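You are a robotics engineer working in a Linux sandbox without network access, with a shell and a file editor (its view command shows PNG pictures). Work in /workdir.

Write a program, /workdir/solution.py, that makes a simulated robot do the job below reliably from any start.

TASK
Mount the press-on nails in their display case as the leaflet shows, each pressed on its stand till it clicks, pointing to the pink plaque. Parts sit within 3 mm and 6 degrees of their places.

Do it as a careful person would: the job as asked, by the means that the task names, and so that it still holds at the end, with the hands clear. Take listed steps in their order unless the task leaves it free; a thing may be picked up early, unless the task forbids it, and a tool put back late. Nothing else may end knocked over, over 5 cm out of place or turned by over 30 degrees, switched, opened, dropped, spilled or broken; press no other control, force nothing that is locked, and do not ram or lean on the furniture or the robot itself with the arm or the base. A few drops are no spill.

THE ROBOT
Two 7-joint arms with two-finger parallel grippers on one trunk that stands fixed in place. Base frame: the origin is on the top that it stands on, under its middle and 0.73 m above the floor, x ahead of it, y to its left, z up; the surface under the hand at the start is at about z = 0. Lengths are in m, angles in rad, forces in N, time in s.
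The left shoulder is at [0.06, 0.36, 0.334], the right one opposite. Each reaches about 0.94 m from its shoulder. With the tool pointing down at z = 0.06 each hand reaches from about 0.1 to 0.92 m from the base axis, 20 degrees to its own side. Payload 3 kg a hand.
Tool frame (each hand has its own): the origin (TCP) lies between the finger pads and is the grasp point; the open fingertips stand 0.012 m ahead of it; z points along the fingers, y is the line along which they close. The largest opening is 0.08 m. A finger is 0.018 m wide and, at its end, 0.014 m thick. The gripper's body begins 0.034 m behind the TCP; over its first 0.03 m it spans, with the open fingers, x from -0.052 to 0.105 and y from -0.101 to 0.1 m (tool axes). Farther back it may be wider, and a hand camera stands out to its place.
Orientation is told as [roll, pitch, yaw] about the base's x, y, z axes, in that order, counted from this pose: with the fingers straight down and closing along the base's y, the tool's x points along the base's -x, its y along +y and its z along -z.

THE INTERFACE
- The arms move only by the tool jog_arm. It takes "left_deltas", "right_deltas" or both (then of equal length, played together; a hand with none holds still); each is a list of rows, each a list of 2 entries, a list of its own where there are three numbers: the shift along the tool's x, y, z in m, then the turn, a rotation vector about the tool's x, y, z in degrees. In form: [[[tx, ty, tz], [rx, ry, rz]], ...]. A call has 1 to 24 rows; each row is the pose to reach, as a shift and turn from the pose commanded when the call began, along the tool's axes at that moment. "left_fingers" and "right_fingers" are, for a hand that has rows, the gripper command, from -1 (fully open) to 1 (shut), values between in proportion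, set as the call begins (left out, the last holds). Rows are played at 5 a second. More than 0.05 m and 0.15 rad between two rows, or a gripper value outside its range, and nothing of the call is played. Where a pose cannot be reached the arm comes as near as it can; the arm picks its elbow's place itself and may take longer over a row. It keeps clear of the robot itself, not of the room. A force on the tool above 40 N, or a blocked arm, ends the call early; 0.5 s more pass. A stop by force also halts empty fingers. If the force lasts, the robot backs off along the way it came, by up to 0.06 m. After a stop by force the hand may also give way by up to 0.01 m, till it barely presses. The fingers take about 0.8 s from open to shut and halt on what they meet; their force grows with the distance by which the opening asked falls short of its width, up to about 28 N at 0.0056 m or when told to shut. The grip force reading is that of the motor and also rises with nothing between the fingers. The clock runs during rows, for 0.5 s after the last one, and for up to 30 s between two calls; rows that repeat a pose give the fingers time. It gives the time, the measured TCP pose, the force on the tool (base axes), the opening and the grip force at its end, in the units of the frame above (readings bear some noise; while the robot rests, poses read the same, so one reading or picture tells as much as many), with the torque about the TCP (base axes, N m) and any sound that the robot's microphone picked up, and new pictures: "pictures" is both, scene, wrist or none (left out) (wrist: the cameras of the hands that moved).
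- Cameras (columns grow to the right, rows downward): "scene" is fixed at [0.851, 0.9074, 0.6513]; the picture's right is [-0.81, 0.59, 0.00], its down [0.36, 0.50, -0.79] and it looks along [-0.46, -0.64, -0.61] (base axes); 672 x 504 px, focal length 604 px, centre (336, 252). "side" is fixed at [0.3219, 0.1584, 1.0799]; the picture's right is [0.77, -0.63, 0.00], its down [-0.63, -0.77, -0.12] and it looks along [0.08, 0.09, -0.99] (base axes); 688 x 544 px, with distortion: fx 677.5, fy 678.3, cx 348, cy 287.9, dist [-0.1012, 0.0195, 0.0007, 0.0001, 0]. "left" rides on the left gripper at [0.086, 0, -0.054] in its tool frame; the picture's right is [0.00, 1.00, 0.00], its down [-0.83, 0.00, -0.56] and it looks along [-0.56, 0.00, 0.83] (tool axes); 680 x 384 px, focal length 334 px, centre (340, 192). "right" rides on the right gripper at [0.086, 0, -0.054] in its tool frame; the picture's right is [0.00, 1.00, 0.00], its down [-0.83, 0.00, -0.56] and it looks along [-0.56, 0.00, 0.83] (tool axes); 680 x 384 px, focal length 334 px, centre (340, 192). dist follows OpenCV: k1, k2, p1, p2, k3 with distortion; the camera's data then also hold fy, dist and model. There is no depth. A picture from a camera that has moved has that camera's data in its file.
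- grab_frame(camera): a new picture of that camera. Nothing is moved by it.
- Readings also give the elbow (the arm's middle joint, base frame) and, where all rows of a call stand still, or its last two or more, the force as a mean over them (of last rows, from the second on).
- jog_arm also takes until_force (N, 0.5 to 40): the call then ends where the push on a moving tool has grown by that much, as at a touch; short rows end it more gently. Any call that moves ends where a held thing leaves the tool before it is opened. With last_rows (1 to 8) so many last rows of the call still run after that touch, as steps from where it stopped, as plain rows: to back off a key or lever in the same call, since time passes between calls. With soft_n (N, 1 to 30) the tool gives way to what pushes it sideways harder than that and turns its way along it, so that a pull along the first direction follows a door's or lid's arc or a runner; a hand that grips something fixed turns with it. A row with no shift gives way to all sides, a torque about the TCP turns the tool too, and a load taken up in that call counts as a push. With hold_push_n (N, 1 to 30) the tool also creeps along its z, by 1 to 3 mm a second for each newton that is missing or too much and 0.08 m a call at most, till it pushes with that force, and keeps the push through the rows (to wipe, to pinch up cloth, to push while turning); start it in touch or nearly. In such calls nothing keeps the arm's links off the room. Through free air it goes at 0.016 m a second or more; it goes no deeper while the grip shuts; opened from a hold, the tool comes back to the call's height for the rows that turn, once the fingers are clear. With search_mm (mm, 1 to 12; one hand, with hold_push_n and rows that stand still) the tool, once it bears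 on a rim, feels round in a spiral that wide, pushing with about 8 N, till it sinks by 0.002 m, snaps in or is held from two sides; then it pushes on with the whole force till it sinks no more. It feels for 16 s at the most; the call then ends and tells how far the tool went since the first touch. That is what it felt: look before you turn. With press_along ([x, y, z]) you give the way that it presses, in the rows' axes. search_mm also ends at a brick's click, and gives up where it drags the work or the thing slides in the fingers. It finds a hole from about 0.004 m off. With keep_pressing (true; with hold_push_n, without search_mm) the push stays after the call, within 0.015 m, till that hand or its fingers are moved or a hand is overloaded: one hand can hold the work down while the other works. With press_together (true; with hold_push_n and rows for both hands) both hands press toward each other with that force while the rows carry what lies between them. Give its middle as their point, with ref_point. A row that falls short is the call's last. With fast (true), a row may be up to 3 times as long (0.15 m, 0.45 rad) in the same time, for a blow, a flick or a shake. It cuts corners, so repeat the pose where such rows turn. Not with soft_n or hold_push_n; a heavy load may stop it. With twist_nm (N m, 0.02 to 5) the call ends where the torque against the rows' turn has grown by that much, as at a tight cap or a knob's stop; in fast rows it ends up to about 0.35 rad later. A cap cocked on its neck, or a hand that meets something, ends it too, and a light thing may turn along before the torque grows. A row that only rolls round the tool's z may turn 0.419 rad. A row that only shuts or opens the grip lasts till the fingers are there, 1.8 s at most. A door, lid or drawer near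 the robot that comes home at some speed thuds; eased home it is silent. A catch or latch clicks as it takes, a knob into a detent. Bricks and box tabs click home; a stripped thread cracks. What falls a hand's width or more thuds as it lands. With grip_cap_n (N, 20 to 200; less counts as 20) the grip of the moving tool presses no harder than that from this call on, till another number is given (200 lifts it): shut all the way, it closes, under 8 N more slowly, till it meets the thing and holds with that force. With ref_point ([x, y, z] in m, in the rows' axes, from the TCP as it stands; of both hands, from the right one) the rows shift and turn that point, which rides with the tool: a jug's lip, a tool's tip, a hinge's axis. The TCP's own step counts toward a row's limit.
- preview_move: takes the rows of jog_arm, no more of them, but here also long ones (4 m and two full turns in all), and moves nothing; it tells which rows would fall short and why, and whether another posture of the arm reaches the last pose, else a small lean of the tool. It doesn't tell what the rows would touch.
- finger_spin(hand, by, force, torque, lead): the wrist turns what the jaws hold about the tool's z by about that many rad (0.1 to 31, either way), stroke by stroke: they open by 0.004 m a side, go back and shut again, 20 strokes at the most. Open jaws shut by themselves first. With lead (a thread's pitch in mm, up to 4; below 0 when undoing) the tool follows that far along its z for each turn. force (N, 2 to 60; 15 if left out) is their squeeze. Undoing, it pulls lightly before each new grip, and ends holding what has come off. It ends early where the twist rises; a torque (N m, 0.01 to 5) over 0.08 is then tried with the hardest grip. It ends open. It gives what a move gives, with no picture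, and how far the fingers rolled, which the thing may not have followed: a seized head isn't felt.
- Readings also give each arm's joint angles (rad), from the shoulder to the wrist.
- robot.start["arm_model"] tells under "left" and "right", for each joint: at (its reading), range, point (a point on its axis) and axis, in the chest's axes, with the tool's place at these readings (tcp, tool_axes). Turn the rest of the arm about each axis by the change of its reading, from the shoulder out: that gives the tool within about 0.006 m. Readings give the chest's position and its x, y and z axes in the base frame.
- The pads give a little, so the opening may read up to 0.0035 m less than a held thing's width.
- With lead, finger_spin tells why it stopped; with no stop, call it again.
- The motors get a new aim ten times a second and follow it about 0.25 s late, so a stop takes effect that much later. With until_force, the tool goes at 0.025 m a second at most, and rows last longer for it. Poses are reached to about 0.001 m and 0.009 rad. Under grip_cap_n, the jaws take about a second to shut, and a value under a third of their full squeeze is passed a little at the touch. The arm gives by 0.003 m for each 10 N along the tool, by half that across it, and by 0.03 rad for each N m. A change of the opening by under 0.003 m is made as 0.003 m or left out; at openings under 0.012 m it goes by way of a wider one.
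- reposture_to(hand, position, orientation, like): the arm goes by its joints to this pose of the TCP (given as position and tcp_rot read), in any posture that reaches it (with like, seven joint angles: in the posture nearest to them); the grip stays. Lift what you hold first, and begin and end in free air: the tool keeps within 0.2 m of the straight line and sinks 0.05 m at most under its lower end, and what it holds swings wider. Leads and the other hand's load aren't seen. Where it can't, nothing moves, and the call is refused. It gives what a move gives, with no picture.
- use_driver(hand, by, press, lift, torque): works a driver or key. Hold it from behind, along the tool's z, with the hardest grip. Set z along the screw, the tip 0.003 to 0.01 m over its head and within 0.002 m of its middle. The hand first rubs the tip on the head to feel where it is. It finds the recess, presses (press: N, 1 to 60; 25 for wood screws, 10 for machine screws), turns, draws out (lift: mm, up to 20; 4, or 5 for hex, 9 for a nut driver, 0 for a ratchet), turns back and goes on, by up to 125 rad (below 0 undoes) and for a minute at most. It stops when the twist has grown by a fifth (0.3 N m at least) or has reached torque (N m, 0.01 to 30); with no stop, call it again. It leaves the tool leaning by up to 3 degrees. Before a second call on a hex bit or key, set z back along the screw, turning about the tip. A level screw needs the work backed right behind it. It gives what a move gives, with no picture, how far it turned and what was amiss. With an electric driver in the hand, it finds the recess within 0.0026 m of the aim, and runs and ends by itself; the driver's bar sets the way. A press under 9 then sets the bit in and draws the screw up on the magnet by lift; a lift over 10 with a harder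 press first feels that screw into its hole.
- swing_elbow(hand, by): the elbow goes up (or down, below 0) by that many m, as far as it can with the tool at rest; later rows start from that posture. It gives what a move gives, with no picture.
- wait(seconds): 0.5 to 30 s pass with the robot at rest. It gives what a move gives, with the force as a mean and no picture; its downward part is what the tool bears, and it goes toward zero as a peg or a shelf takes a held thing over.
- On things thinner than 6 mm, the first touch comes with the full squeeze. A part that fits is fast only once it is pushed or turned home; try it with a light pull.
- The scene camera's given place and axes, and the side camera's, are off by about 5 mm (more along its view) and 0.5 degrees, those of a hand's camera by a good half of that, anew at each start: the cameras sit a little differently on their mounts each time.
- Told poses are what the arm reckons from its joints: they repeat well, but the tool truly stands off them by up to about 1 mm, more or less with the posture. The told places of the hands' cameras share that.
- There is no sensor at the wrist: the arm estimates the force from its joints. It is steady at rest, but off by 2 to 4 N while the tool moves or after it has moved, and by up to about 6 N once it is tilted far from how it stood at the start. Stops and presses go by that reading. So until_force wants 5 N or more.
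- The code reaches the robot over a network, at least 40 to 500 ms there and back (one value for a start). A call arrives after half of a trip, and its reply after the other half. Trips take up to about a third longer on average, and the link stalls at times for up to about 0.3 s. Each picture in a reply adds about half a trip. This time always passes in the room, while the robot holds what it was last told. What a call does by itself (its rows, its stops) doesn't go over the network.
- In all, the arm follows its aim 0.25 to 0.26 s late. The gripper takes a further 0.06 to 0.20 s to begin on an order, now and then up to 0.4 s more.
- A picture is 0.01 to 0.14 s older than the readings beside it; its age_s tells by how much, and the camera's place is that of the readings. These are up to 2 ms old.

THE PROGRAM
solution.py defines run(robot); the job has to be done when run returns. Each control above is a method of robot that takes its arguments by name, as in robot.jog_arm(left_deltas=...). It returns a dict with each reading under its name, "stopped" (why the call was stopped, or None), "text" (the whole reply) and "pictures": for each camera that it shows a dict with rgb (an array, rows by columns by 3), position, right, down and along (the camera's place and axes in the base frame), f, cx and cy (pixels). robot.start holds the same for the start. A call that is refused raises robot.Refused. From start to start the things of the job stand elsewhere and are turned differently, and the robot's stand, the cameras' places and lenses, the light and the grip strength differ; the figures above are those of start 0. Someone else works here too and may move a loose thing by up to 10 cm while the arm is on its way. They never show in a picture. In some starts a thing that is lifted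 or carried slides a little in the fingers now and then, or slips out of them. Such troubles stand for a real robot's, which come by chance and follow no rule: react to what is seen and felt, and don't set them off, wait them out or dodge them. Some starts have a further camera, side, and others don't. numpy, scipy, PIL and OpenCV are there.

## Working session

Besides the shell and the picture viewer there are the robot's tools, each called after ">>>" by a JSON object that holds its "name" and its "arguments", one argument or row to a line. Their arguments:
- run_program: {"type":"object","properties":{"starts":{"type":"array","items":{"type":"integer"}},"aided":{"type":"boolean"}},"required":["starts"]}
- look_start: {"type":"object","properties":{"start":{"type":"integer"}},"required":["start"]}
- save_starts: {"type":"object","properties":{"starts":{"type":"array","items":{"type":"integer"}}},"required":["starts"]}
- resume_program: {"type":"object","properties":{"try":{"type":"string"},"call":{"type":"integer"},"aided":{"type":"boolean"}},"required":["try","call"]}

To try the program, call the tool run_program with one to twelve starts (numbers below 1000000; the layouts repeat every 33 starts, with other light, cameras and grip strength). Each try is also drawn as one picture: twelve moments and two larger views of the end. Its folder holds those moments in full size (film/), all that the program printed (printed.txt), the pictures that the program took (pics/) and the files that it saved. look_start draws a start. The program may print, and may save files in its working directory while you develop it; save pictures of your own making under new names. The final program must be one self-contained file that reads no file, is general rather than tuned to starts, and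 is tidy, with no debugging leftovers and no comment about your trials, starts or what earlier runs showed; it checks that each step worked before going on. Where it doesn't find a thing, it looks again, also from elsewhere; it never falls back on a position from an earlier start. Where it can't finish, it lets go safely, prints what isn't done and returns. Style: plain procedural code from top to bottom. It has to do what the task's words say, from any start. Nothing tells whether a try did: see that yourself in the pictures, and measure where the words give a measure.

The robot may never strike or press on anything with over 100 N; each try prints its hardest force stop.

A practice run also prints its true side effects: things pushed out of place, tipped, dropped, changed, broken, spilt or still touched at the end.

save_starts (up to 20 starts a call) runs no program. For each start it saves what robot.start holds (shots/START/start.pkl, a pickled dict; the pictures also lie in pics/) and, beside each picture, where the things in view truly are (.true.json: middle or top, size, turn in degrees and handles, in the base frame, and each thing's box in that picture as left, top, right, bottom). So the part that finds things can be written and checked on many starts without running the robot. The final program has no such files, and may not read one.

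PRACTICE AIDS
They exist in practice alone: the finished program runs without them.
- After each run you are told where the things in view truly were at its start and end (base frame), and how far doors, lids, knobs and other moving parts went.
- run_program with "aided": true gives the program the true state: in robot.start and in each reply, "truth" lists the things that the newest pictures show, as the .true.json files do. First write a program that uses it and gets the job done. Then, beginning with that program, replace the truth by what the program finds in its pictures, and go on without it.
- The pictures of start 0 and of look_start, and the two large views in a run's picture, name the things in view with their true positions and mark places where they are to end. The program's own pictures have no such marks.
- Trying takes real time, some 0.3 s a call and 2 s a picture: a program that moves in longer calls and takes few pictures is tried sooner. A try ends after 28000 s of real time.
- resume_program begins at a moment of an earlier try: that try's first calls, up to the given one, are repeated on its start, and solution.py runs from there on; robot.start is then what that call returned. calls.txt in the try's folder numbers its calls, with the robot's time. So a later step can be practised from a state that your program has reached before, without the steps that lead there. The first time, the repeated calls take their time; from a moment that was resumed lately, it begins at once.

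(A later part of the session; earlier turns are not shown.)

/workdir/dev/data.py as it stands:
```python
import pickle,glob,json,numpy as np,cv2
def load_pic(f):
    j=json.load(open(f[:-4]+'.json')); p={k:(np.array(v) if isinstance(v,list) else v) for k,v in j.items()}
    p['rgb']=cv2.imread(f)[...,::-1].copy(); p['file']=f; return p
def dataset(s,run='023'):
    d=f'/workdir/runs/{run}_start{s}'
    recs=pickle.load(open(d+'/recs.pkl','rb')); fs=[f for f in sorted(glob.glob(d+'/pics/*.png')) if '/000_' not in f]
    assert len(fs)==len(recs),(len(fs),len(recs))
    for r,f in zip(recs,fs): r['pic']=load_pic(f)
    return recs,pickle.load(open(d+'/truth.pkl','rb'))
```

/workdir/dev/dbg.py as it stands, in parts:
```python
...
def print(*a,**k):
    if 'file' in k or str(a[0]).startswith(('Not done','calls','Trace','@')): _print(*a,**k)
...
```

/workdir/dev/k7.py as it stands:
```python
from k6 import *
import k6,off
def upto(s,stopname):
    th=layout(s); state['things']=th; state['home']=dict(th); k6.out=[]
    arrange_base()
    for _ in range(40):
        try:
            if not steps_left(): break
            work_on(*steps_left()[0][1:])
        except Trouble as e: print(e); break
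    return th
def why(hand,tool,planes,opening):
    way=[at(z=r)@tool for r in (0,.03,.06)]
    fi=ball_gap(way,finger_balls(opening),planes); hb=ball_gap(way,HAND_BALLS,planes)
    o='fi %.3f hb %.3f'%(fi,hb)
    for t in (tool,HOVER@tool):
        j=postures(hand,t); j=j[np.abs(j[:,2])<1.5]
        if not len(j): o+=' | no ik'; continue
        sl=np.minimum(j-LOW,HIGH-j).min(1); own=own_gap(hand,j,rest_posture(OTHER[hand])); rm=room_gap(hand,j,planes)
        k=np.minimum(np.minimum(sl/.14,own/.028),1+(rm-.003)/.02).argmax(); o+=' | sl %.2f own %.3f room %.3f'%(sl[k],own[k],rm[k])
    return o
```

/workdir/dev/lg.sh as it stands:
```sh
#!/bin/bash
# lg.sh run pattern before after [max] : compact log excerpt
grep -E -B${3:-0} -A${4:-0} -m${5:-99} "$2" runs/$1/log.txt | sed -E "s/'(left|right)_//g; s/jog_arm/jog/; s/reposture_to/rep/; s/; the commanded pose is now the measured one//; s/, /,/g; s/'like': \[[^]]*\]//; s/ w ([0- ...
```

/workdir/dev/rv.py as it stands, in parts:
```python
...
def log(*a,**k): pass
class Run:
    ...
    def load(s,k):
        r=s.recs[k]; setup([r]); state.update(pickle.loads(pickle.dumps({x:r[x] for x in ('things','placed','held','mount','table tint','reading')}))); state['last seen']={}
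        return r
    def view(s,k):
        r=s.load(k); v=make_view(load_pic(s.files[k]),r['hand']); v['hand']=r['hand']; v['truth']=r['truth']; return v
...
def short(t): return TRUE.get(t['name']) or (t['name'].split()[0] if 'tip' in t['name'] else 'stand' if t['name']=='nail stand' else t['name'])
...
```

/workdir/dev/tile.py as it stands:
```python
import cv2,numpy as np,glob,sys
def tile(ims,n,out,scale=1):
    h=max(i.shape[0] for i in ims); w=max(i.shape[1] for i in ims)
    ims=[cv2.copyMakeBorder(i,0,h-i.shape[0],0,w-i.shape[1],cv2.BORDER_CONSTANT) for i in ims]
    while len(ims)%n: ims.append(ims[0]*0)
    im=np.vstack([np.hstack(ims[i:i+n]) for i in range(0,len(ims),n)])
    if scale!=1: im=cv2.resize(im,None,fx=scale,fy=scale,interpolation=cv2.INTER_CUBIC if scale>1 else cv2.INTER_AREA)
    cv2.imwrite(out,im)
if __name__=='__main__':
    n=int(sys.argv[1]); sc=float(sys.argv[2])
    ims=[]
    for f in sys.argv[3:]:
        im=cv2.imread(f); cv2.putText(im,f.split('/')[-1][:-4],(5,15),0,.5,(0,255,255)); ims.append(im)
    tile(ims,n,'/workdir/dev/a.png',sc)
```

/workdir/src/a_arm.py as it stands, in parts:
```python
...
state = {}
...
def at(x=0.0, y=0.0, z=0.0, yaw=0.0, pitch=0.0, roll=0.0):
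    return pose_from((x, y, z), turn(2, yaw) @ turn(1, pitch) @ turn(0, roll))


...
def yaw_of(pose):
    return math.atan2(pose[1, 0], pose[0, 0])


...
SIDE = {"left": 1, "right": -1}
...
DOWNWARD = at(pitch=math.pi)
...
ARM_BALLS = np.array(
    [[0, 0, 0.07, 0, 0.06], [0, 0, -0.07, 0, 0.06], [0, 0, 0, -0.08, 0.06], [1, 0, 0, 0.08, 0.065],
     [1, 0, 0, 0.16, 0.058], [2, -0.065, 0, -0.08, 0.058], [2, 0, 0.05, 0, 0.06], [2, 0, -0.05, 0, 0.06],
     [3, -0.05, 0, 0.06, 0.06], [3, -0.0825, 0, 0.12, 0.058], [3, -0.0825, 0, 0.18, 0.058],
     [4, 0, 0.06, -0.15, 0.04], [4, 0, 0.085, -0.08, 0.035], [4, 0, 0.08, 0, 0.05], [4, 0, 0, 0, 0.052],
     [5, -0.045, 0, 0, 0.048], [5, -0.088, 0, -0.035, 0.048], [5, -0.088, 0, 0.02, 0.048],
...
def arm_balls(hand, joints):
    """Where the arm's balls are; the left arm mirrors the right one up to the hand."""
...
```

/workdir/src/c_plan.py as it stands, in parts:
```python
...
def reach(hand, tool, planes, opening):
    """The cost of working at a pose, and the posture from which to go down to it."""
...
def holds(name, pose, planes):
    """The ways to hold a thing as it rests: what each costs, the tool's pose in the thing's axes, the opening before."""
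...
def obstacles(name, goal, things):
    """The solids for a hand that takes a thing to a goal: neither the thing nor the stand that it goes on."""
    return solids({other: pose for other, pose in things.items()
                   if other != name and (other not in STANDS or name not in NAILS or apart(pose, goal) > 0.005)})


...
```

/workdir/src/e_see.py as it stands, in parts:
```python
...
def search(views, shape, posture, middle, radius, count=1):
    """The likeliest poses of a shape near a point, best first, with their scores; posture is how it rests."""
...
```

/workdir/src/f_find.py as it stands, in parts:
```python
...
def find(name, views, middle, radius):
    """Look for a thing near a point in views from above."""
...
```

View /tmp/v.png

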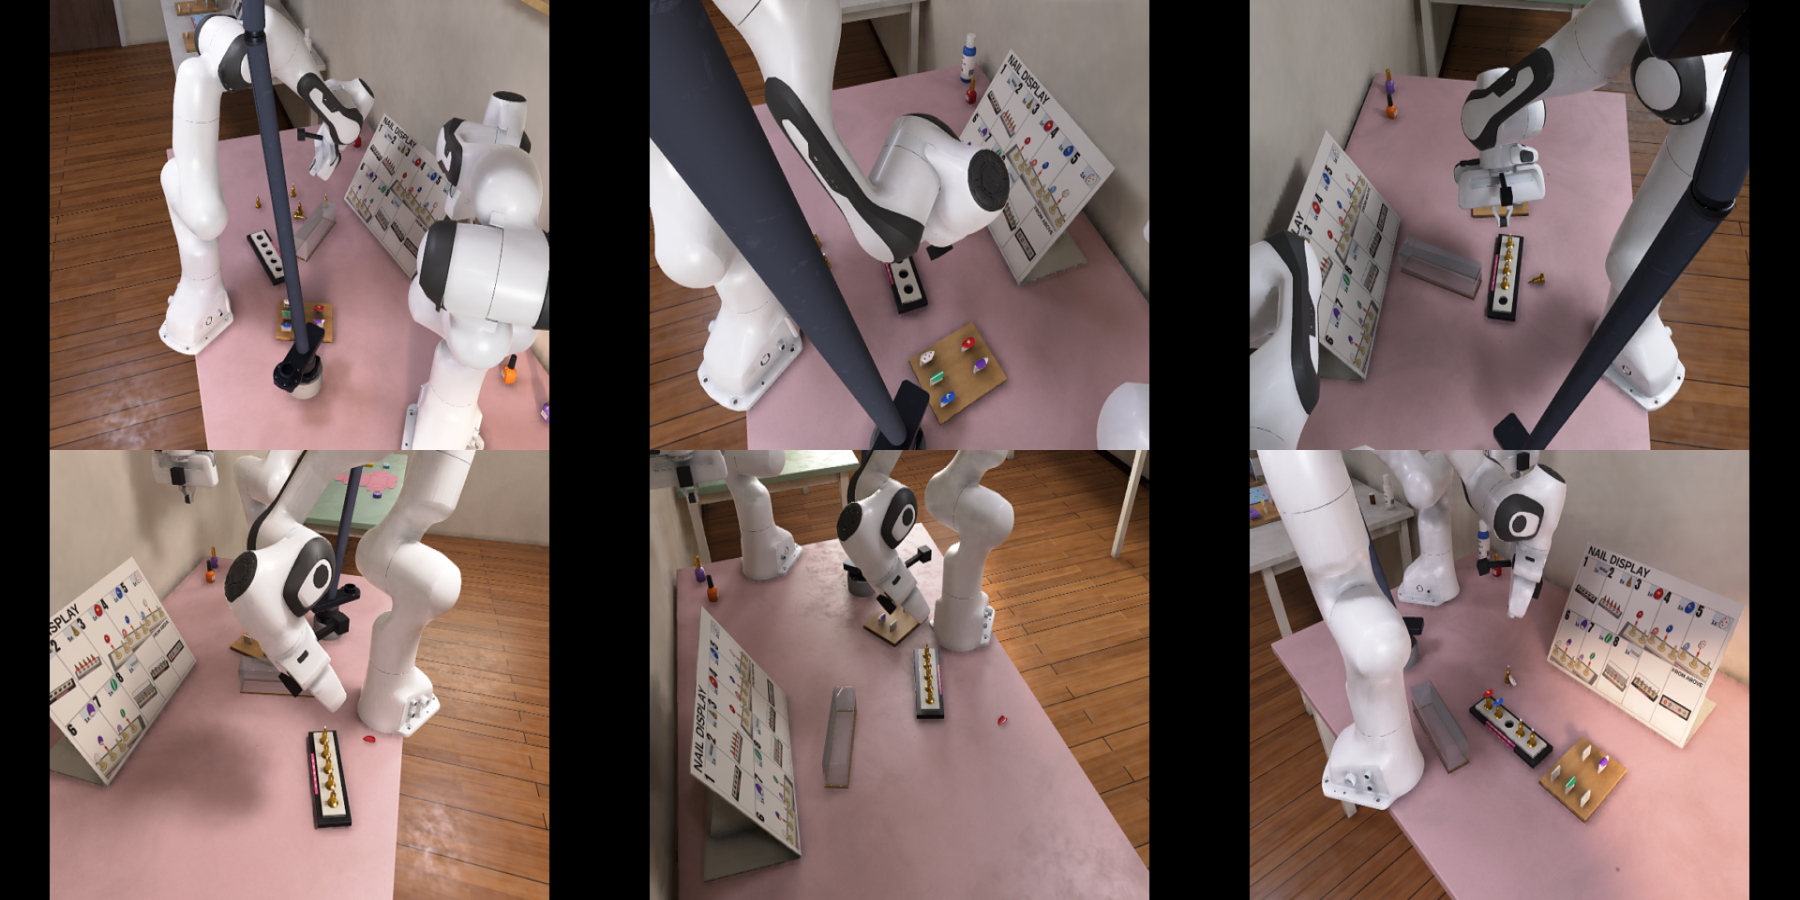

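```bash
cd /workdir/dev && cat > g3.py <<'E'
from rv import *
from k7 import why
import off
def fallen(run,name):
    r=Run(run); v=r.view(len(r.recs)-1); th=state['things']
    views=[r.view(k) for k in (len(r.recs)-2,len(r.recs)-1)]; th=state['things']
    t=[t for t in r.recs[-1]['truth'] if short(t)==name.split()[0] and (t.get('tilt') or 0)>40][0]
    state['last seen'][name]=at(*t['centre'][:2]); th.pop(name,None); state['home']={}; state['home'].update(th)
    find(name,views,np.r_[t['centre'][:2],0],.1); return th
if __name__=='__main__':
  for run,name in (('033_start8','stand 0'),('033_start4','red'),('033_start5','stand 1'),('033_start7','stand 3'),('033_start3','red')):
    th=fallen(run,name); print('==',run,th[name][:3,3].round(3),'z axis',th[name][:3,2],'y axis',th[name][:3,1])
    planes=obstacles(name,at(),th)
    for extra,hold,op in holds(name,th[name],planes):
        tool=th[name]@hold
        print('lean %.2f yaw %.2f'%(math.asin(tool[2,0]),yaw_of(tool@DOWNWARD)),[ (h[0],'%.1f'%reach(h,tool,planes,op)[0]) for h in SIDE], why(state['near'],tool,planes,op))
E
python3 g3.py
```

```text
== 033_start8 [ 0.29 -0.32  0.01] z axis [ 0.46  0.86 -0.23] y axis [-0.88  0.48  0.01]
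lean -0.42 yaw 1.07 [('l', 'inf'), ('r', 'inf')] fi 0.028 hb 0.023 | sl 0.20 own 0.049 room 0.007 | sl 0.09 own 0.017 room 0.073
lean -0.30 yaw 1.07 [('l', 'inf'), ('r', '2.5')] fi 0.028 hb 0.025 | sl 0.26 own 0.065 room 0.020 | sl 0.18 own 0.029 room 0.075
lean -0.15 yaw 1.07 [('l', '1.3'), ('r', '1.8')] fi 0.025 hb 0.026 | sl 0.31 own 0.096 room 0.026 | sl 0.27 own 0.102 room 0.076
lean -0.00 yaw 1.07 [('l', '1.1'), ('r', '2.9')] fi 0.022 hb 0.019 | sl 0.27 own 0.101 room 0.019 | sl 0.17 own 0.089 room 0.074
lean 0.30 yaw 1.07 [('l', 'inf'), ('r', 'inf')] fi 0.016 hb -0.002 | sl 0.12 own 0.071 room -0.002 | sl 0.07 own 0.019 room 0.063
lean 0.60 yaw 1.07 [('l', 'inf'), ('r', 'inf')] fi 0.010 hb -0.017 | sl 0.25 own 0.095 room -0.017 | sl 0.22 own 0.066 room 0.047
lean -0.42 yaw -2.07 [('l', 'inf'), ('r', 'inf')] fi 0.013 hb -0.013 | sl 0.25 own 0.052 room -0.013 | sl 0.15 own 0.032 room 0.030
lean -0.30 yaw -2.07 [('l', 'inf'), ('r', 'inf')] fi 0.016 hb -0.008 | sl 0.20 own 0.038 room -0.008 | sl 0.08 own 0.015 room 0.042
lean -0.15 yaw -2.07 [('l', 'inf'), ('r', 'inf')] fi 0.019 hb -0.014 | sl 0.07 own 0.078 room -0.014 | sl 0.07 own 0.114 room 0.057
lean -0.00 yaw -2.07 [('l', 'inf'), ('r', 'inf')] fi 0.022 hb -0.013 | sl 0.10 own 0.030 room -0.013 | sl 0.17 own 0.091 room 0.070
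lean 0.30 yaw -2.07 [('l', 'inf'), ('r', '2.7')] fi 0.028 hb 0.012 | sl 0.25 own 0.062 room 0.012 | sl 0.15 own 0.029 room 0.075
lean 0.60 yaw -2.07 [('l', 'inf'), ('r', 'inf')] fi 0.028 hb 0.029 | sl 0.25 own 0.070 room 0.018 | sl 0.07 own 0.012 room 0.068
== 033_start4 [0.3  0.57 0.  ] z axis [-0.  0. -1.] y axis [-0.99  0.17  0.  ]
lean -0.00 yaw 2.97 [('l', 'inf'), ('r', 'inf')] fi 0.112 hb 0.059 | sl 0.30 own 0.147 room 0.045 | sl 0.13 own 0.076 room 0.088
lean 0.15 yaw 2.97 [('l', '1.6'), ('r', 'inf')] fi 0.114 hb 0.065 | sl 0.46 own 0.149 room 0.040 | sl 0.19 own 0.155 room 0.094
lean -0.15 yaw 2.97 [('l', '1.3'), ('r', 'inf')] fi 0.110 hb 0.052 | sl 0.32 own 0.079 room 0.035 | sl 0.24 own 0.107 room 0.084
lean 0.30 yaw 2.97 [('l', '1.5'), ('r', 'inf')] fi 0.116 hb 0.070 | sl 0.45 own 0.139 room 0.034 | sl 0.27 own 0.107 room 0.099
lean -0.30 yaw 2.97 [('l', '1.0'), ('r', 'inf')] fi 0.108 hb 0.045 | sl 0.30 own 0.143 room 0.020 | sl 0.29 own 0.104 room 0.079
lean 0.45 yaw 2.97 [('l', '1.8'), ('r', 'inf')] fi 0.118 hb 0.075 | sl 0.30 own 0.069 room 0.026 | sl 0.34 own 0.096 room 0.104
lean -0.42 yaw 2.97 [('l', '1.3'), ('r', 'inf')] fi 0.107 hb 0.040 | sl 0.41 own 0.111 room 0.007 | sl 0.35 own 0.097 room 0.075
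lean 0.60 yaw 2.97 [('l', '1.7'), ('r', 'inf')] fi 0.120 hb 0.080 | sl 0.38 own 0.079 room 0.018 | sl 0.36 own 0.085 room 0.108
lean -0.00 yaw -0.17 [('l', '1.5'), ('r', 'inf')] fi 0.112 hb 0.059 | sl 0.30 own 0.147 room 0.045 | sl 0.16 own 0.079 room 0.088
lean 0.15 yaw -0.17 [('l', '1.2'), ('r', 'inf')] fi 0.110 hb 0.052 | sl 0.32 own 0.078 room 0.040 | sl 0.24 own 0.103 room 0.084
lean -0.15 yaw -0.17 [('l', '1.6'), ('r', 'inf')] fi 0.114 hb 0.065 | sl 0.45 own 0.149 room 0.035 | sl 0.19 own 0.155 room 0.094
lean 0.30 yaw -0.17 [('l', '0.3'), ('r', 'inf')] fi 0.108 hb 0.045 | sl 0.37 own 0.116 room 0.034 | sl 0.30 own 0.102 room 0.079
lean -0.30 yaw -0.17 [('l', '1.5'), ('r', 'inf')] fi 0.116 hb 0.070 | sl 0.29 own 0.079 room 0.020 | sl 0.27 own 0.129 room 0.099
lean 0.45 yaw -0.17 [('l', '0.8'), ('r', 'inf')] fi 0.106 hb 0.039 | sl 0.37 own 0.137 room 0.026 | sl 0.36 own 0.102 room 0.074
lean -0.42 yaw -0.17 [('l', '2.2'), ('r', 'inf')] fi 0.117 hb 0.074 | sl 0.29 own 0.066 room 0.007 | sl 0.33 own 0.100 room 0.097
lean 0.60 yaw -0.17 [('l', '0.0'), ('r', 'inf')] fi 0.105 hb 0.033 | sl 0.51 own 0.129 room 0.018 | sl 0.47 own 0.113 room 0.070
== 033_start5 [0.52 0.32 0.01] z axis [ 0.44 -0.87 -0.21] y axis [ 0.89  0.45 -0.01]
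lean -0.42 yaw -1.11 [('l', 'inf'), ('r', 'inf')] fi -0.015 hb -0.003 | sl 0.67 own 0.148 room -0.003 | sl 0.57 own 0.132 room 0.050
lean -0.30 yaw -1.11 [('l', 'inf'), ('r', 'inf')] fi -0.017 hb -0.001 | sl 0.64 own 0.137 room -0.001 | sl 0.57 own 0.124 room 0.063
lean -0.15 yaw -1.11 [('l', 'inf'), ('r', 'inf')] fi -0.016 hb 0.000 | sl 0.60 own 0.148 room 0.000 | sl 0.62 own 0.131 room 0.069
lean -0.00 yaw -1.11 [('l', 'inf'), ('r', 'inf')] fi -0.013 hb 0.000 | sl 0.67 own 0.144 room 0.000 | sl 0.64 own 0.137 room 0.067
lean 0.30 yaw -1.11 [('l', 'inf'), ('r', 'inf')] fi -0.007 hb -0.015 | sl 0.66 own 0.119 room -0.015 | sl 0.73 own 0.132 room 0.056
lean 0.60 yaw -1.11 [('l', 'inf'), ('r', 'inf')] fi -0.006 hb -0.024 | sl 0.38 own 0.098 room -0.024 | sl 0.91 own 0.144 room 0.040
lean -0.42 yaw 2.03 [('l', 'inf'), ('r', 'inf')] fi -0.006 hb -0.021 | sl 0.33 own 0.140 room -0.021 | sl 0.38 own 0.133 room 0.029
lean -0.30 yaw 2.03 [('l', 'inf'), ('r', 'inf')] fi -0.007 hb -0.023 | sl 0.03 own 0.147 room -0.023 | sl 0.45 own 0.123 room 0.042
lean -0.15 yaw 2.03 [('l', 'inf'), ('r', 'inf')] fi -0.010 hb -0.026 | sl 0.38 own 0.135 room -0.026 | sl 0.56 own 0.112 room 0.057
lean -0.00 yaw 2.03 [('l', 'inf'), ('r', 'inf')] fi -0.013 hb -0.020 | sl 0.43 own 0.112 room -0.020 | sl 0.64 own 0.138 room 0.069
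lean 0.30 yaw 2.03 [('l', 'inf'), ('r', 'inf')] fi -0.017 hb -0.001 | sl 0.61 own 0.147 room -0.001 | sl 0.59 own 0.136 room 0.068
lean 0.60 yaw 2.03 [('l', 'inf'), ('r', 'inf')] fi -0.012 hb -0.003 | sl 0.59 own 0.138 room -0.003 | sl 0.54 own 0.154 room 0.061
== 033_start7 [ 0.5   0.05 -0.  ] z axis [-0. -0.  1.] y axis [-0.  1.  0.]
lean -0.00 yaw 0.00 [('l', '0.7'), ('r', '0.7')] fi 0.021 hb 0.003 | sl 0.70 own 0.123 room 0.003 | sl 0.80 own 0.150 room 0.048
lean 0.25 yaw 0.00 [('l', 'inf'), ('r', 'inf')] fi 0.020 hb -0.006 | sl 0.98 own 0.143 room -0.006 | sl 0.51 own 0.108 room 0.038
lean -0.25 yaw 0.00 [('l', '0.7'), ('r', '0.6')] fi 0.021 hb 0.004 | sl 0.66 own 0.143 room 0.004 | sl 0.64 own 0.152 room 0.056
lean 0.50 yaw 0.00 [('l', 'inf'), ('r', 'inf')] fi 0.016 hb -0.019 | sl 0.95 own 0.136 room -0.019 | sl 0.43 own 0.102 room 0.026
lean -0.45 yaw 0.00 [('l', 'inf'), ('r', 'inf')] fi 0.021 hb -0.006 | sl 0.41 own 0.141 room -0.006 | sl 0.57 own 0.147 room 0.045
lean 0.75 yaw 0.00 [('l', 'inf'), ('r', 'inf')] fi 0.012 hb -0.034 | sl 0.59 own 0.114 room -0.034 | sl 0.99 own 0.138 room 0.011
lean 1.00 yaw 0.00 [('l', 'inf'), ('r', 'inf')] fi 0.007 hb -0.049 | sl 0.44 own 0.103 room -0.068 | sl 0.86 own 0.131 room -0.024
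lean -0.00 yaw -3.14 [('l', 'inf'), ('r', 'inf')] fi 0.021 hb -0.006 | sl 0.73 own 0.144 room -0.006 | sl 0.78 own 0.150 room 0.038
lean 0.25 yaw -3.14 [('l', '0.7'), ('r', '0.6')] fi 0.021 hb 0.004 | sl 0.33 own 0.090 room 0.004 | sl 0.68 own 0.132 room 0.055
lean -0.25 yaw -3.14 [('l', 'inf'), ('r', 'inf')] fi 0.020 hb -0.027 | sl 0.99 own 0.138 room -0.027 | sl 0.53 own 0.139 room 0.018
lean 0.50 yaw -3.14 [('l', 'inf'), ('r', 'inf')] fi 0.021 hb -0.008 | sl 0.38 own 0.135 room -0.008 | sl 0.68 own 0.153 room 0.056
lean -0.45 yaw -3.14 [('l', 'inf'), ('r', 'inf')] fi 0.017 hb -0.041 | sl 0.88 own 0.141 room -0.041 | sl 0.83 own 0.148 room 0.004
lean 0.75 yaw -3.14 [('l', 'inf'), ('r', 'inf')] fi 0.021 hb -0.019 | sl 0.54 own 0.132 room -0.019 | sl 0.41 own 0.100 room 0.041
lean 1.00 yaw -3.14 [('l', 'inf'), ('r', 'inf')] fi 0.021 hb -0.027 | sl 0.61 own 0.145 room -0.027 | sl 0.69 own 0.149 room 0.032
lean -0.00 yaw 0.00 [('l', '0.5'), ('r', '0.5')] fi 0.024 hb 0.006 | sl 0.82 own 0.146 room 0.006 | sl 0.82 own 0.146 room 0.051
lean 0.25 yaw 0.00 [('l', 'inf'), ('r', 'inf')] fi 0.023 hb -0.003 | sl 0.99 own 0.139 room -0.003 | sl 0.95 own 0.151 room 0.038
lean -0.25 yaw 0.00 [('l', '0.7'), ('r', '0.6')] fi 0.024 hb 0.004 | sl 0.80 own 0.057 room 0.004 | sl 0.65 own 0.153 room 0.059
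lean 0.50 yaw 0.00 [('l', 'inf'), ('r', 'inf')] fi 0.019 hb -0.016 | sl 0.57 own 0.113 room -0.016 | sl 0.54 own 0.110 room 0.026
lean -0.45 yaw 0.00 [('l', 'inf'), ('r', 'inf')] fi 0.024 hb -0.003 | sl 0.43 own 0.141 room -0.003 | sl 0.57 own 0.146 room 0.045
lean 0.75 yaw 0.00 [('l', 'inf'), ('r', 'inf')] fi 0.015 hb -0.031 | sl 0.72 own 0.123 room -0.031 | sl 1.05 own 0.141 room 0.014
lean 1.00 yaw 0.00 [('l', 'inf'), ('r', 'inf')] fi 0.010 hb -0.046 | sl 0.70 own 0.122 room -0.065 | sl 0.42 own 0.101 room -0.021
lean -0.00 yaw -3.14 [('l', 'inf'), ('r', 'inf')] fi 0.024 hb -0.003 | sl 0.63 own 0.143 room -0.003 | sl 0.63 own 0.145 room 0.041
lean 0.25 yaw -3.14 [('l', '0.7'), ('r', '0.6')] fi 0.024 hb 0.004 | sl 0.65 own 0.145 room 0.004 | sl 0.64 own 0.153 room 0.055
lean -0.25 yaw -3.14 [('l', 'inf'), ('r', 'inf')] fi 0.023 hb -0.024 | sl 0.43 own 0.129 room -0.024 | sl 0.92 own 0.135 room 0.021
lean 0.50 yaw -3.14 [('l', 'inf'), ('r', 'inf')] fi 0.024 hb -0.004 | sl 0.36 own 0.137 room -0.004 | sl 0.63 own 0.152 room 0.062
lean -0.45 yaw -3.14 [('l', 'inf'), ('r', 'inf')] fi 0.020 hb -0.038 | sl 0.63 own 0.138 room -0.038 | sl 0.48 own 0.131 room 0.007
lean 0.75 yaw -3.14 [('l', 'inf'), ('r', 'inf')] fi 0.024 hb -0.015 | sl 0.15 own 0.078 room -0.015 | sl 0.62 own 0.137 room 0.047
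lean 1.00 yaw -3.14 [('l', 'inf'), ('r', 'inf')] fi 0.024 hb -0.027 | sl 0.48 own 0.137 room -0.027 | sl 0.59 own 0.147 room 0.032
== 033_start3 [0.15 0.41 0.  ] z axis [ 0.   -0.01 -1.  ] y axis [-0.73  0.69 -0.01]
lean -0.00 yaw 2.39 [('l', 'inf'), ('r', 'inf')] fi 0.063 hb 0.012 | sl 0.01 own -0.055 room 0.012 | no ik
lean 0.15 yaw 2.39 [('l', 'inf'), ('r', 'inf')] fi 0.066 hb 0.010 | sl 0.00 own -0.062 room 0.010 | no ik
lean -0.15 yaw 2.39 [('l', 'inf'), ('r', 'inf')] fi 0.059 hb 0.013 | sl 0.01 own -0.047 room 0.013 | no ik
lean 0.30 yaw 2.39 [('l', 'inf'), ('r', 'inf')] fi 0.068 hb 0.021 | sl 0.01 own -0.066 room 0.021 | no ik
lean -0.30 yaw 2.39 [('l', 'inf'), ('r', 'inf')] fi 0.056 hb -0.002 | sl 0.02 own -0.038 room -0.002 | sl 0.01 own -0.029 room 0.048
lean 0.45 yaw 2.39 [('l', 'inf'), ('r', 'inf')] fi 0.068 hb 0.035 | sl 0.09 own -0.065 room 0.026 | no ik
lean -0.42 yaw 2.39 [('l', 'inf'), ('r', 'inf')] fi 0.054 hb -0.014 | sl 0.07 own -0.030 room -0.014 | sl 0.05 own -0.022 room 0.036
lean 0.60 yaw 2.39 [('l', 'inf'), ('r', 'inf')] fi 0.068 hb 0.049 | sl 0.03 own -0.061 room 0.018 | sl 0.02 own -0.056 room 0.099
lean -0.00 yaw -0.76 [('l', 'inf'), ('r', 'inf')] fi 0.063 hb 0.029 | sl 0.01 own -0.055 room 0.029 | no ik
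lean 0.15 yaw -0.76 [('l', 'inf'), ('r', 'inf')] fi 0.059 hb 0.022 | sl 0.02 own -0.047 room 0.022 | no ik
lean -0.15 yaw -0.76 [('l', 'inf'), ('r', 'inf')] fi 0.066 hb 0.038 | sl 0.00 own -0.062 room 0.035 | no ik
lean 0.30 yaw -0.76 [('l', 'inf'), ('r', 'inf')] fi 0.056 hb 0.015 | sl 0.05 own -0.038 room 0.015 | sl 0.01 own -0.029 room 0.062
lean -0.30 yaw -0.76 [('l', 'inf'), ('r', 'inf')] fi 0.068 hb 0.047 | sl 0.00 own -0.066 room 0.020 | no ik
lean 0.45 yaw -0.76 [('l', 'inf'), ('r', 'inf')] fi 0.053 hb 0.009 | sl 0.02 own -0.029 room 0.009 | sl 0.06 own -0.021 room 0.055
lean -0.42 yaw -0.76 [('l', 'inf'), ('r', 'inf')] fi 0.068 hb 0.054 | sl 0.00 own -0.066 room 0.007 | no ik
lean 0.60 yaw -0.76 [('l', 'inf'), ('r', 'inf')] fi 0.051 hb 0.005 | sl 0.14 own -0.024 room 0.005 | sl 0.02 own -0.013 room 0.046
```

```bash
cd /workdir && ls dev/exp_*; tail -n 40 $(ls -t dev/exp_* | head -1); grep -n -E "^[0-9]+ picture|TROUBLE|found" runs/033_start4/log.txt | tail -22 | cut -c1-100 | head -12; sed -n '349,356p' runs/033_start4/calls.txt | cut -c1-150
```

```text
dev/exp_gap.py
dev/exp_ins.py
dev/exp_nail.py
dev/exp_ref.py
dev/exp_skip.py
dev/exp_survey.py

def wedge(hand,tool,way,tilt,off):
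    hold=state['held']['hold']; goal=tool@inverse(hold)
    x=np.cross(tool[:3,1],(0,0,1)); yaw=math.atan2(x[1],x[0])
    F=at(*goal[:3,3],yaw); rel=inverse(F)@tool; F=F@at(*off)
    def P(a,dx,h): return F@at(yaw=way)@at(dx+.011,0,h)@at(pitch=a)@at(-.011)@at(yaw=-way)@rel
    if tilt:
        move(hand,P(tilt,-.003,.012),step=.005); 
        r=jog(hand,P(tilt,-.003,.0052),P(tilt,.0012,.0048),P(tilt/2,.0018,.004),P(0,.0015,.003),step=.0015)
        f=r[hand+'_wrist_force']
    else:
        move(hand,P(0,0,.012),step=.005); home_in(hand,P(0,0,.012),.0003); f=None
    jog(hand,at(z=-.004)@P(0,.0015*bool(tilt),0),step=.0015,until_force=6)
    print('way %.1f tilt %.2f off'%(way,tilt),off,fmt(between(tool,tool_of(hand))),f)
def sink_in(hand,tool):
    name=state['held']['name']; place=inverse(state['things']['base'])@tool@inverse(state['held']['hold'])
    for way,tilt,off in [(w,t,o) for w,t in ((math.pi/2,.2),(0,.25)) for o in ((0,0),(.0013,0),(-.0013,0),(0,.0013),(0,-.0013),(.001,.001),(-.001,-.001))]+[(0,0,o) for o in ((0,.0004),(0,-.0004),(0,.0008),(0,-.0008),(0,.0012),(0,-.0012))]:
        b=state['things']['base']
        wedge(hand,tool,way,tilt,off)
        move(hand,at(z=.012)@state['aim'][hand],step=.004)
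        move(hand,at(z=.07)@tool); views=[look(hand)]; confirm('base',views)
        move(hand,at(z=.025)@tool); views.append(look(hand)); check_hold(views[1]); confirm('base',views)
        t,=[t for t in state['robot'].truth if short(t)=='stand' and np.linalg.norm(np.array(t['centre'])-tool_of(hand)[:3,3])<.02]
        print('    base moved',fmt(between(b,state['things']['base'])),'tilt',t.get('tilt'))
        tool=state['things']['base']@place@state['held']['hold']
    raise KeyError
def confirm(name, views):
    views, guess, shape = uncluttered(name, views), state["things"][name], looks_of(name)
    pose = best_fit(name, views, shape, [guess], 0.004 / len(views), (20, 12, 8, 5, 3, 3, 2, 2, 2)[2 * len(views) - 2:])[1]
    note(name, pose); return pose
588:324 picture 75 left
594:326 picture 76 left
604:332 picture 77 left
614:337 picture 78 right
618:339 picture 79 right
632:348 picture 80 right
638:# TROUBLE red nail the red slipped out of the fingers
643:354 picture 81 left
645:356 picture 82 left
648:# found red | err 0.5 -1.8 -0.1 yaw 2 tilt 180 true tilt 180
650:358 picture 83 left
652:360 picture 84 left
349 721.3 s jog_arm
350 725.0 s reposture_to
351 727.2 s reposture_to
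352 730.2 s reposture_to
353 730.4 s grab_frame
354 732.3 s reposture_to
355 732.6 s grab_frame
356 735.1 s reposture_to
```

```bash
cd /workdir/dev && cat > g1.py <<'E'
from rv import *
def boxgap(c,r):
    p=np.stack([c[...,0],np.abs(c[...,1]),c[...,2]],-1)
    return np.linalg.norm((np.abs(p-(0.019,0.36,0.07))-(0.113,0.095,0.07)).clip(0),axis=-1)-r
seen=set(); ok=[]
for d in sorted(glob.glob('/workdir/runs/0[23]*/log.txt')):
    for l in open(d):
        m=re.search(r"^\d+ (?:jog_arm|reposture_to) (\w) .*-> [\d.]+ (\[[^]]*\]) (\[[^]]*\]).* w [\d.]+ (\[[^]]*\])",l)
        if not m: continue
        hand='left' if m[1]=='l' else 'right'; q=np.array(eval(m[4]))
        key=(d,tuple(np.round(eval(m[2]),2)))
        if key in seen: continue
        seen.add(key)
        g=boxgap(arm_balls(hand,q)[11:],ARM_BALLS[11:,4])
        if g.min()<.026: print(d[14:26],hand[0],m[2],'gap %.3f'%g.min(),ARM_BALLS[11+g.argmin()].round(3).tolist(),'STOP' if 'would meet' in l else '')
E
python3 g1.py | sort -k7 | cut -c1-130 | head -40
```

```text
033_start8/l l [0.1137, -0.2446, 0.0929] gap -0.001 [6.0, -0.034, 0.0, -0.052, 0.02] STOP
033_start8/l l [0.1154, -0.2454, 0.0922] gap -0.001 [6.0, -0.034, 0.0, -0.052, 0.02] STOP
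033_start8/l r [0.1164, -0.2447, 0.041] gap -0.002 [6.0, 0.09, 0.0, -0.06, 0.025] 
033_start8/l l [0.1148, -0.2461, 0.0915] gap -0.003 [6.0, -0.034, 0.0, -0.052, 0.02] STOP
033_start8/l r [0.1166, -0.2454, 0.0292] gap -0.004 [6.0, 0.09, 0.0, -0.06, 0.025] 
033_start3/l l [0.1361, 0.4432, 0.0415] gap -0.014 [6.0, 0.09, 0.0, -0.06, 0.025] 
033_start3/l l [0.136, 0.4433, 0.0291] gap -0.020 [6.0, 0.09, 0.0, -0.06, 0.025] 
025_start13/ r [0.2374, 0.2819, 0.06] gap 0.004 [6.0, 0.0, 0.083, -0.052, 0.018] 
030_start13/ r [0.1252, 0.2157, 0.0515] gap 0.005 [6.0, -0.034, 0.0, -0.052, 0.02] 
025_start13/ r [0.2379, 0.2826, 0.0367] gap 0.005 [6.0, 0.0, 0.083, -0.052, 0.018] 
025_start13/ r [0.2381, 0.2829, 0.0253] gap 0.005 [6.0, 0.0, 0.083, -0.052, 0.018] 
025_start13/ r [0.125, 0.2153, 0.031] gap 0.006 [6.0, -0.034, 0.0, -0.052, 0.02] 
025_start13/ r [0.1253, 0.2155, 0.0433] gap 0.006 [6.0, -0.034, 0.0, -0.052, 0.02] 
025_start13/ r [0.1254, 0.2155, 0.051] gap 0.006 [6.0, -0.034, 0.0, -0.052, 0.02] 
025_start13/ r [0.1257, 0.2155, 0.0317] gap 0.006 [6.0, -0.034, 0.0, -0.052, 0.02] 
030_start13/ r [0.1256, 0.2152, 0.0315] gap 0.006 [6.0, -0.034, 0.0, -0.052, 0.02] 
030_start13/ r [0.1257, 0.2159, 0.0433] gap 0.006 [6.0, -0.034, 0.0, -0.052, 0.02] 
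033_start0/l r [0.0884, 0.2301, 0.113] gap 0.006 [6.0, 0.0, -0.055, -0.052, 0.018] STOP
033_start3/l l [0.1364, 0.4437, 0.0638] gap 0.007 [6.0, 0.09, 0.0, -0.06, 0.025] 
033_start4/l r [0.1438, 0.1839, 0.0436] gap 0.009 [6.0, 0.0, -0.07, -0.072, 0.03] 
033_start2/l l [0.1466, -0.2278, 0.0389] gap 0.010 [6.0, -0.034, 0.0, -0.052, 0.02] 
033_start2/l l [0.1471, -0.2275, 0.05] gap 0.010 [6.0, -0.034, 0.0, -0.052, 0.02] 
033_start2/l l [0.1475, -0.2272, 0.0644] gap 0.011 [6.0, -0.034, 0.0, -0.052, 0.02] 
025_start13/ r [0.0884, 0.1994, 0.0509] gap 0.011 [6.0, 0.0, -0.07, -0.072, 0.03] 
030_start13/ r [0.0883, 0.1994, 0.0512] gap 0.011 [6.0, 0.0, -0.07, -0.072, 0.03] 
033_start4/l r [0.1439, 0.1842, 0.0318] gap 0.011 [6.0, 0.0, -0.07, -0.072, 0.03] 
033_start4/l r [0.144, 0.1841, 0.0515] gap 0.011 [6.0, 0.0, -0.07, -0.072, 0.03] 
033_start0/l r [0.1432, 0.1999, 0.0319] gap 0.012 [6.0, -0.034, 0.0, -0.052, 0.02] 
033_start0/l r [0.1429, 0.2004, 0.0511] gap 0.013 [6.0, -0.034, 0.0, -0.052, 0.02] 
033_start0/l r [0.1432, 0.2003, 0.0432] gap 0.013 [6.0, -0.034, 0.0, -0.052, 0.02] 
025_start13/ r [0.0887, 0.2, 0.0315] gap 0.013 [6.0, 0.0, -0.07, -0.072, 0.03] 
033_start0/l r [0.0303, 0.1738, 0.0515] gap 0.013 [6.0, 0.0, -0.07, -0.072, 0.03] 
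033_start0/l r [0.0307, 0.1741, 0.0313] gap 0.013 [6.0, 0.0, -0.07, -0.072, 0.03] 
033_start0/l r [0.0312, 0.1744, 0.0425] gap 0.013 [6.0, 0.0, -0.07, -0.072, 0.03] 
033_start2/l l [0.0258, -0.2017, 0.0251] gap 0.013 [6.0, 0.0, 0.07, -0.072, 0.03] 
033_start2/l l [0.0259, -0.2016, 0.0595] gap 0.013 [6.0, 0.0, 0.07, -0.072, 0.03] 
033_start8/l r [0.1161, -0.2455, 0.064] gap 0.013 [6.0, 0.09, 0.0, -0.06, 0.025] 
030_start13/ r [0.0885, 0.1997, 0.0316] gap 0.014 [6.0, -0.034, 0.0, -0.052, 0.02] 
030_start13/ r [0.0893, 0.1998, 0.043] gap 0.014 [6.0, -0.034, 0.0, -0.075, 0.02] 
033_start0/l r [0.0882, 0.2301, 0.1209] gap 0.014 [6.0, 0.0, -0.055, -0.052, 0.018] 
```

```bash
cd /workdir && W=250 dev/lg.sh 033_start7 "TROUBLE.*fell short" 11 0 1 | grep -v "^# fits"; python3 - <<'E'
import pickle,numpy as np
R=pickle.load(open('/workdir/runs/033_start7/views.pkl','rb'))
last=None
for k,r in enumerate(R):
    for t in r['truth'] or []:
        if t['name']=='clear cover':
            c=(np.round(t['centre'],3).tolist(),round(t['yaw']))
            if c!=last: print(k+1,r['n'],c,r['things'].get('cover',np.eye(4))[:2,3].round(3))
            last=c
E
```

```text
# plan stand 3 right cost 1.6 lean 0.25
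74 rep r {'position': [0.449,0.08,0.115],} -> 126.7 [0.4488,0.0805,0.1148] [-0.003,0.253,-1.314] F [-1.0,0.6,0.2] w 0.0191 []
75 jog r {(2,[[0.0,0.0,0.0],[0.0,0.0,0.0]]),fingers': 0.15} -> 128.0 [0.449,0.0804,0.1147] [-0.001,0.251,-1.312] F [-0.7,0.4,0.2] w 0.034 []
76 picture 24 right
# confirm stand 3 agreement 0.66 moved [1.5 -0.1 -0.0 mm 0.0 -0.0 -0.0 deg] | err 0.4 -1.1 1.0 yaw 0 tilt 0 true tilt 0
77 jog r {(5,[[-0.015,-0.0001,0.0529],[-0.0,-0.0,-0.0]])} -> 130.0 [0.4499,0.0788,0.0597] [-0.001,0.251,-1.312] F [-1.1,-0.1,0.6] w 0.034 []
78 picture 25 right
# confirm stand 3 agreement 0.61 moved [0.0 0.1 -0.0 mm 0.0 -0.0 0.0 deg] | err 0.5 -1.1 1.0 yaw 0 tilt 0 true tilt 0
79 jog r {(9,[[-0.0087,0.0001,0.0339],[-0.0,-0.0,-0.0]]),'until_force': 12} -> 132.7 [0.4515,0.0795,0.0377] [0.005,0.253,-1.314] F [-1.0,-0.5,1.2] w 0.034 ["stopped in row 8 (right hand): the force on the tool changed by as much as was asked; the com
# TROUBLE stand in hole 3 the right hand fell short: stopped in row 8 (right hand): the force on the tool changed by as much as was asked; the commanded pose now lies on the row's line,as far along as the tool got
1 4 ([0.486, 0.208, 0.034], -137) [0. 0.]
19 56 ([0.574, 0.171, 0.034], -134) [0.486 0.209]
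26 83 ([0.575, 0.172, 0.034], -134) [0.486 0.209]
30 97 ([0.577, 0.173, 0.034], -134) [0.486 0.209]
```

```bash
cd /workdir && W=210 dev/lg.sh 033_start9 "TROUBLE.*didn't click" 26 14 1 | grep -v "^# fits" | cut -c1-210
```

```text
# confirm base agreement 0.66 moved [0.2 -0.5 -0.3 mm -0.0 0.0 0.0 deg] | err 1.0 -0.5 5.2 yaw 0 tilt 0 true tilt 0
206 jog r {(5,[[-0.0175,-0.0001,0.06],[-0.1899,0.11,0.5348]]),'until_force': 12} -> 360.9 [0.3272,-0.2491,0.0855] [0.0,0.297,0.796] F [-2.2,-3.2,0.7] w 0.0139 []
207 picture 52 right
# in hand white agreement 0.36 0.29 moved [-0.1 -0.2 -2.2 mm -0.2 0.0 1.3 deg] | err -0.3 0.5 -1.6 yaw 2 tilt 0 true tilt 20
# confirm base agreement 0.57 moved [-0.3 -0.1 0.6 mm -0.0 -0.0 -0.1 deg] | err 0.8 -0.4 5.8 yaw -0 tilt 0 true tilt 0
208 jog r {(5,[[-0.0047,0.0002,0.0137],[-0.1976,-0.3132,0.7536]]),'until_force': 8} -> 363.3 [0.3279,-0.2485,0.0705] [0.0,0.295,0.782] F [-0.9,-3.0,-0.6] w 0.0139 []
209 jog r {(6,[[0.0005,0.0006,-0.0002],[0.09,-0.0753,0.0556]])} -> 365.2 [0.327,-0.2484,0.0716] [0.0,0.295,0.782] F [-1.2,-2.5,-0.2] w 0.0139 []
210 jog r {(5,[[-0.0002,0.0,0.0005],[0.09,-0.0753,0.0556]])} -> 366.9 [0.3265,-0.2485,0.0708] [-0.007,0.29,0.78] F [-1.2,-2.7,1.9] w 0.0139 []
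211 jog r {(6,[[-0.0004,-0.0002,-0.0002],[-0.2044,0.1537,-0.033]])} -> 368.8 [0.3276,-0.2482,0.0704] [0.0,0.293,0.782] F [-1.4,-1.6,0.6] w 0.0139 []
212 jog r {(6,[[0.0005,0.0002,-0.0003],[0.09,0.0164,0.0555]])} -> 370.6 [0.3272,-0.2483,0.0712] [0.0,0.293,0.782] F [-1.2,-1.5,0.9] w 0.0139 []
213 jog r {(12,[[-0.0046,0.0001,0.0153],[0.0,0.0,0.0]]),'until_force': 5} -> 373.4 [0.3274,-0.2484,0.0594] [0.0,0.293,0.782] F [-0.3,-1.9,1.5] w 0.0139 ["stopped in row 10 (right hand): the force on the tool ch
214 jog r {(2,[[-0.0005,0.0002,0.0021],[0.0,0.0,0.0]])} -> 374.5 [0.3273,-0.2482,0.0594] [0.0,0.293,0.782] F [0.4,-2.6,6.6] w 0.0139 []
# press [0.6 0.1 -0.9 mm 0.1 0.0 0.1 deg] [0.4,-2.6,6.6] False
215 jog r {(2,[[-0.0005,0.0,0.0021],[0.0,0.0,0.0]])} -> 375.6 [0.3273,-0.248,0.0591] [0.0,0.293,0.782] F [-0.5,-3.2,12.1] w 0.0139 []
# press [0.8 -0.0 -1.1 mm 0.1 0.0 0.1 deg] [-0.5,-3.2,12.1] False
216 jog r {(2,[[-0.0004,-0.0,0.0022],[0.0,0.0,0.0]])} -> 376.9 [0.3284,-0.2477,0.058] [-0.002,0.292,0.782] F [1.2,-2.3,4.8] w 0.0083 ['stopped in row 2 (right hand): the force on the tool passed its limit at 40
# press [2.0 0.5 -1.9 mm -0.0 0.1 0.1 deg] [1.2,-2.3,4.8] False
217 jog r {(2,[[0.0001,0.0007,0.0078],[-0.1146,0.0573,-0.0001]])} -> 378.3 [0.3299,-0.2462,0.0571] [0.0,0.288,0.784] F [1.2,-2.0,3.6] w 0.0086 ['stopped in row 2 (right hand): the force on the tool passed its l
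# press [4.3 0.5 -2.2 mm 0.1 0.3 0.2 deg] [1.2,-2.0,3.6] False
218 jog r {(2,[[0.0035,0.0009,0.0101],[-0.0328,0.2865,0.1098]])} -> 379.4 [0.3296,-0.2462,0.0567] [-0.001,0.283,0.784] F [4.4,5.5,27.0] w 0.0083 []
# press [4.2 0.3 -2.7 mm 0.0 0.6 0.2 deg] [4.4,5.5,27.0] False
219 jog r {(2,[[0.0009,0.0001,0.0026],[0.0,0.0,0.0]])} -> 380.5 [0.3295,-0.2463,0.0567] [-0.002,0.283,0.785] F [5.2,6.5,33.3] w 0.0083 []
# press [4.1 0.3 -2.7 mm -0.1 0.6 0.2 deg] [5.2,6.5,33.3] False
220 jog r {(2,[[-0.0042,-0.0008,-0.0122],[0.0,0.0,0.0]])} -> 381.6 [0.3296,-0.246,0.0567] [0.002,0.295,0.786] F [0.8,-1.9,6.0] w 0.0083 []
# TROUBLE white nail the white nail didn't click
221 jog r {(5,[[0.0183,0.0,-0.0606],[0.0,0.0,0.0]])} -> 383.2 [0.3284,-0.2469,0.1194] [0.002,0.297,0.784] F [-0.9,-2.5,-0.6] w 0.0083 []
# carry cost 0.0
222 rep r {'position': [0.272,0.141,0.096],} -> 385.9 [0.2726,0.1417,0.0961] [-0.005,0.295,-0.023] F [-1.7,-3.2,-0.8] w 0.0083 []
223 jog r {(5,[[-0.0203,0.0002,0.067],[0.0,0.0,0.0]]),'until_force': 12} -> 389.2 [0.2727,0.1414,0.0429] [-0.005,0.295,-0.023] F [-0.8,-1.1,-0.3] w 0.0083 ["stopped in row 4 (right hand): the force on the tool 
# TROUBLE white nail the right hand fell short: stopped in row 4 (right hand): the force on the tool changed by as much as was asked; the commanded pose now lies on the row's line,as far along as the tool got
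224 jog r {(5,[[0.0224,-0.0004,-0.0738],[0.0,0.0,0.0]])} -> 390.9 [0.2731,0.1407,0.1201] [-0.007,0.295,-0.022] F [-2.2,-1.3,-0.8] w 0.0083 []
# carry cost 0.0
225 rep r {'position': [0.272,0.14,0.096],} -> 392.5 [0.2721,0.1394,0.0962] [-0.007,0.297,-0.548] F [-1.5,-0.3,-0.1] w 0.0083 []
226 jog r {(5,[[-0.0203,0.0002,0.067],[0.0,-0.0,0.0]]),'until_force': 12} -> 395.8 [0.2728,0.1398,0.0428] [-0.007,0.297,-0.546] F [-0.6,-3.0,1.7] w 0.0083 ["stopped in row 4 (right hand): the force on the tool 
# TROUBLE white nail the right hand fell short: stopped in row 4 (right hand): the force on the tool changed by as much as was asked; the commanded pose now lies on the row's line,as far along as the tool got
227 jog r {(5,[[0.0226,-0.0005,-0.0738],[0.0,0.0,0.0]])} -> 397.6 [0.2721,0.1392,0.1201] [-0.004,0.295,-0.547] F [-2.1,-0.7,-1.0] w 0.0083 []
# carry cost 0.0
228 rep r {'position': [0.356,0.055,0.096],} -> 399.1 [0.3571,0.0541,0.0964] [-0.005,0.295,-0.547] F [-0.7,-0.8,1.5] w 0.0083 []
229 jog r {(5,[[-0.0203,0.0002,0.067],[0.0,-0.0,0.0]]),'until_force': 12} -> 402.5 [0.3579,0.0546,0.0427] [-0.005,0.297,-0.546] F [-0.7,-2.5,0.4] w 0.0083 ["stopped in row 4 (right hand): the force on the tool 
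```

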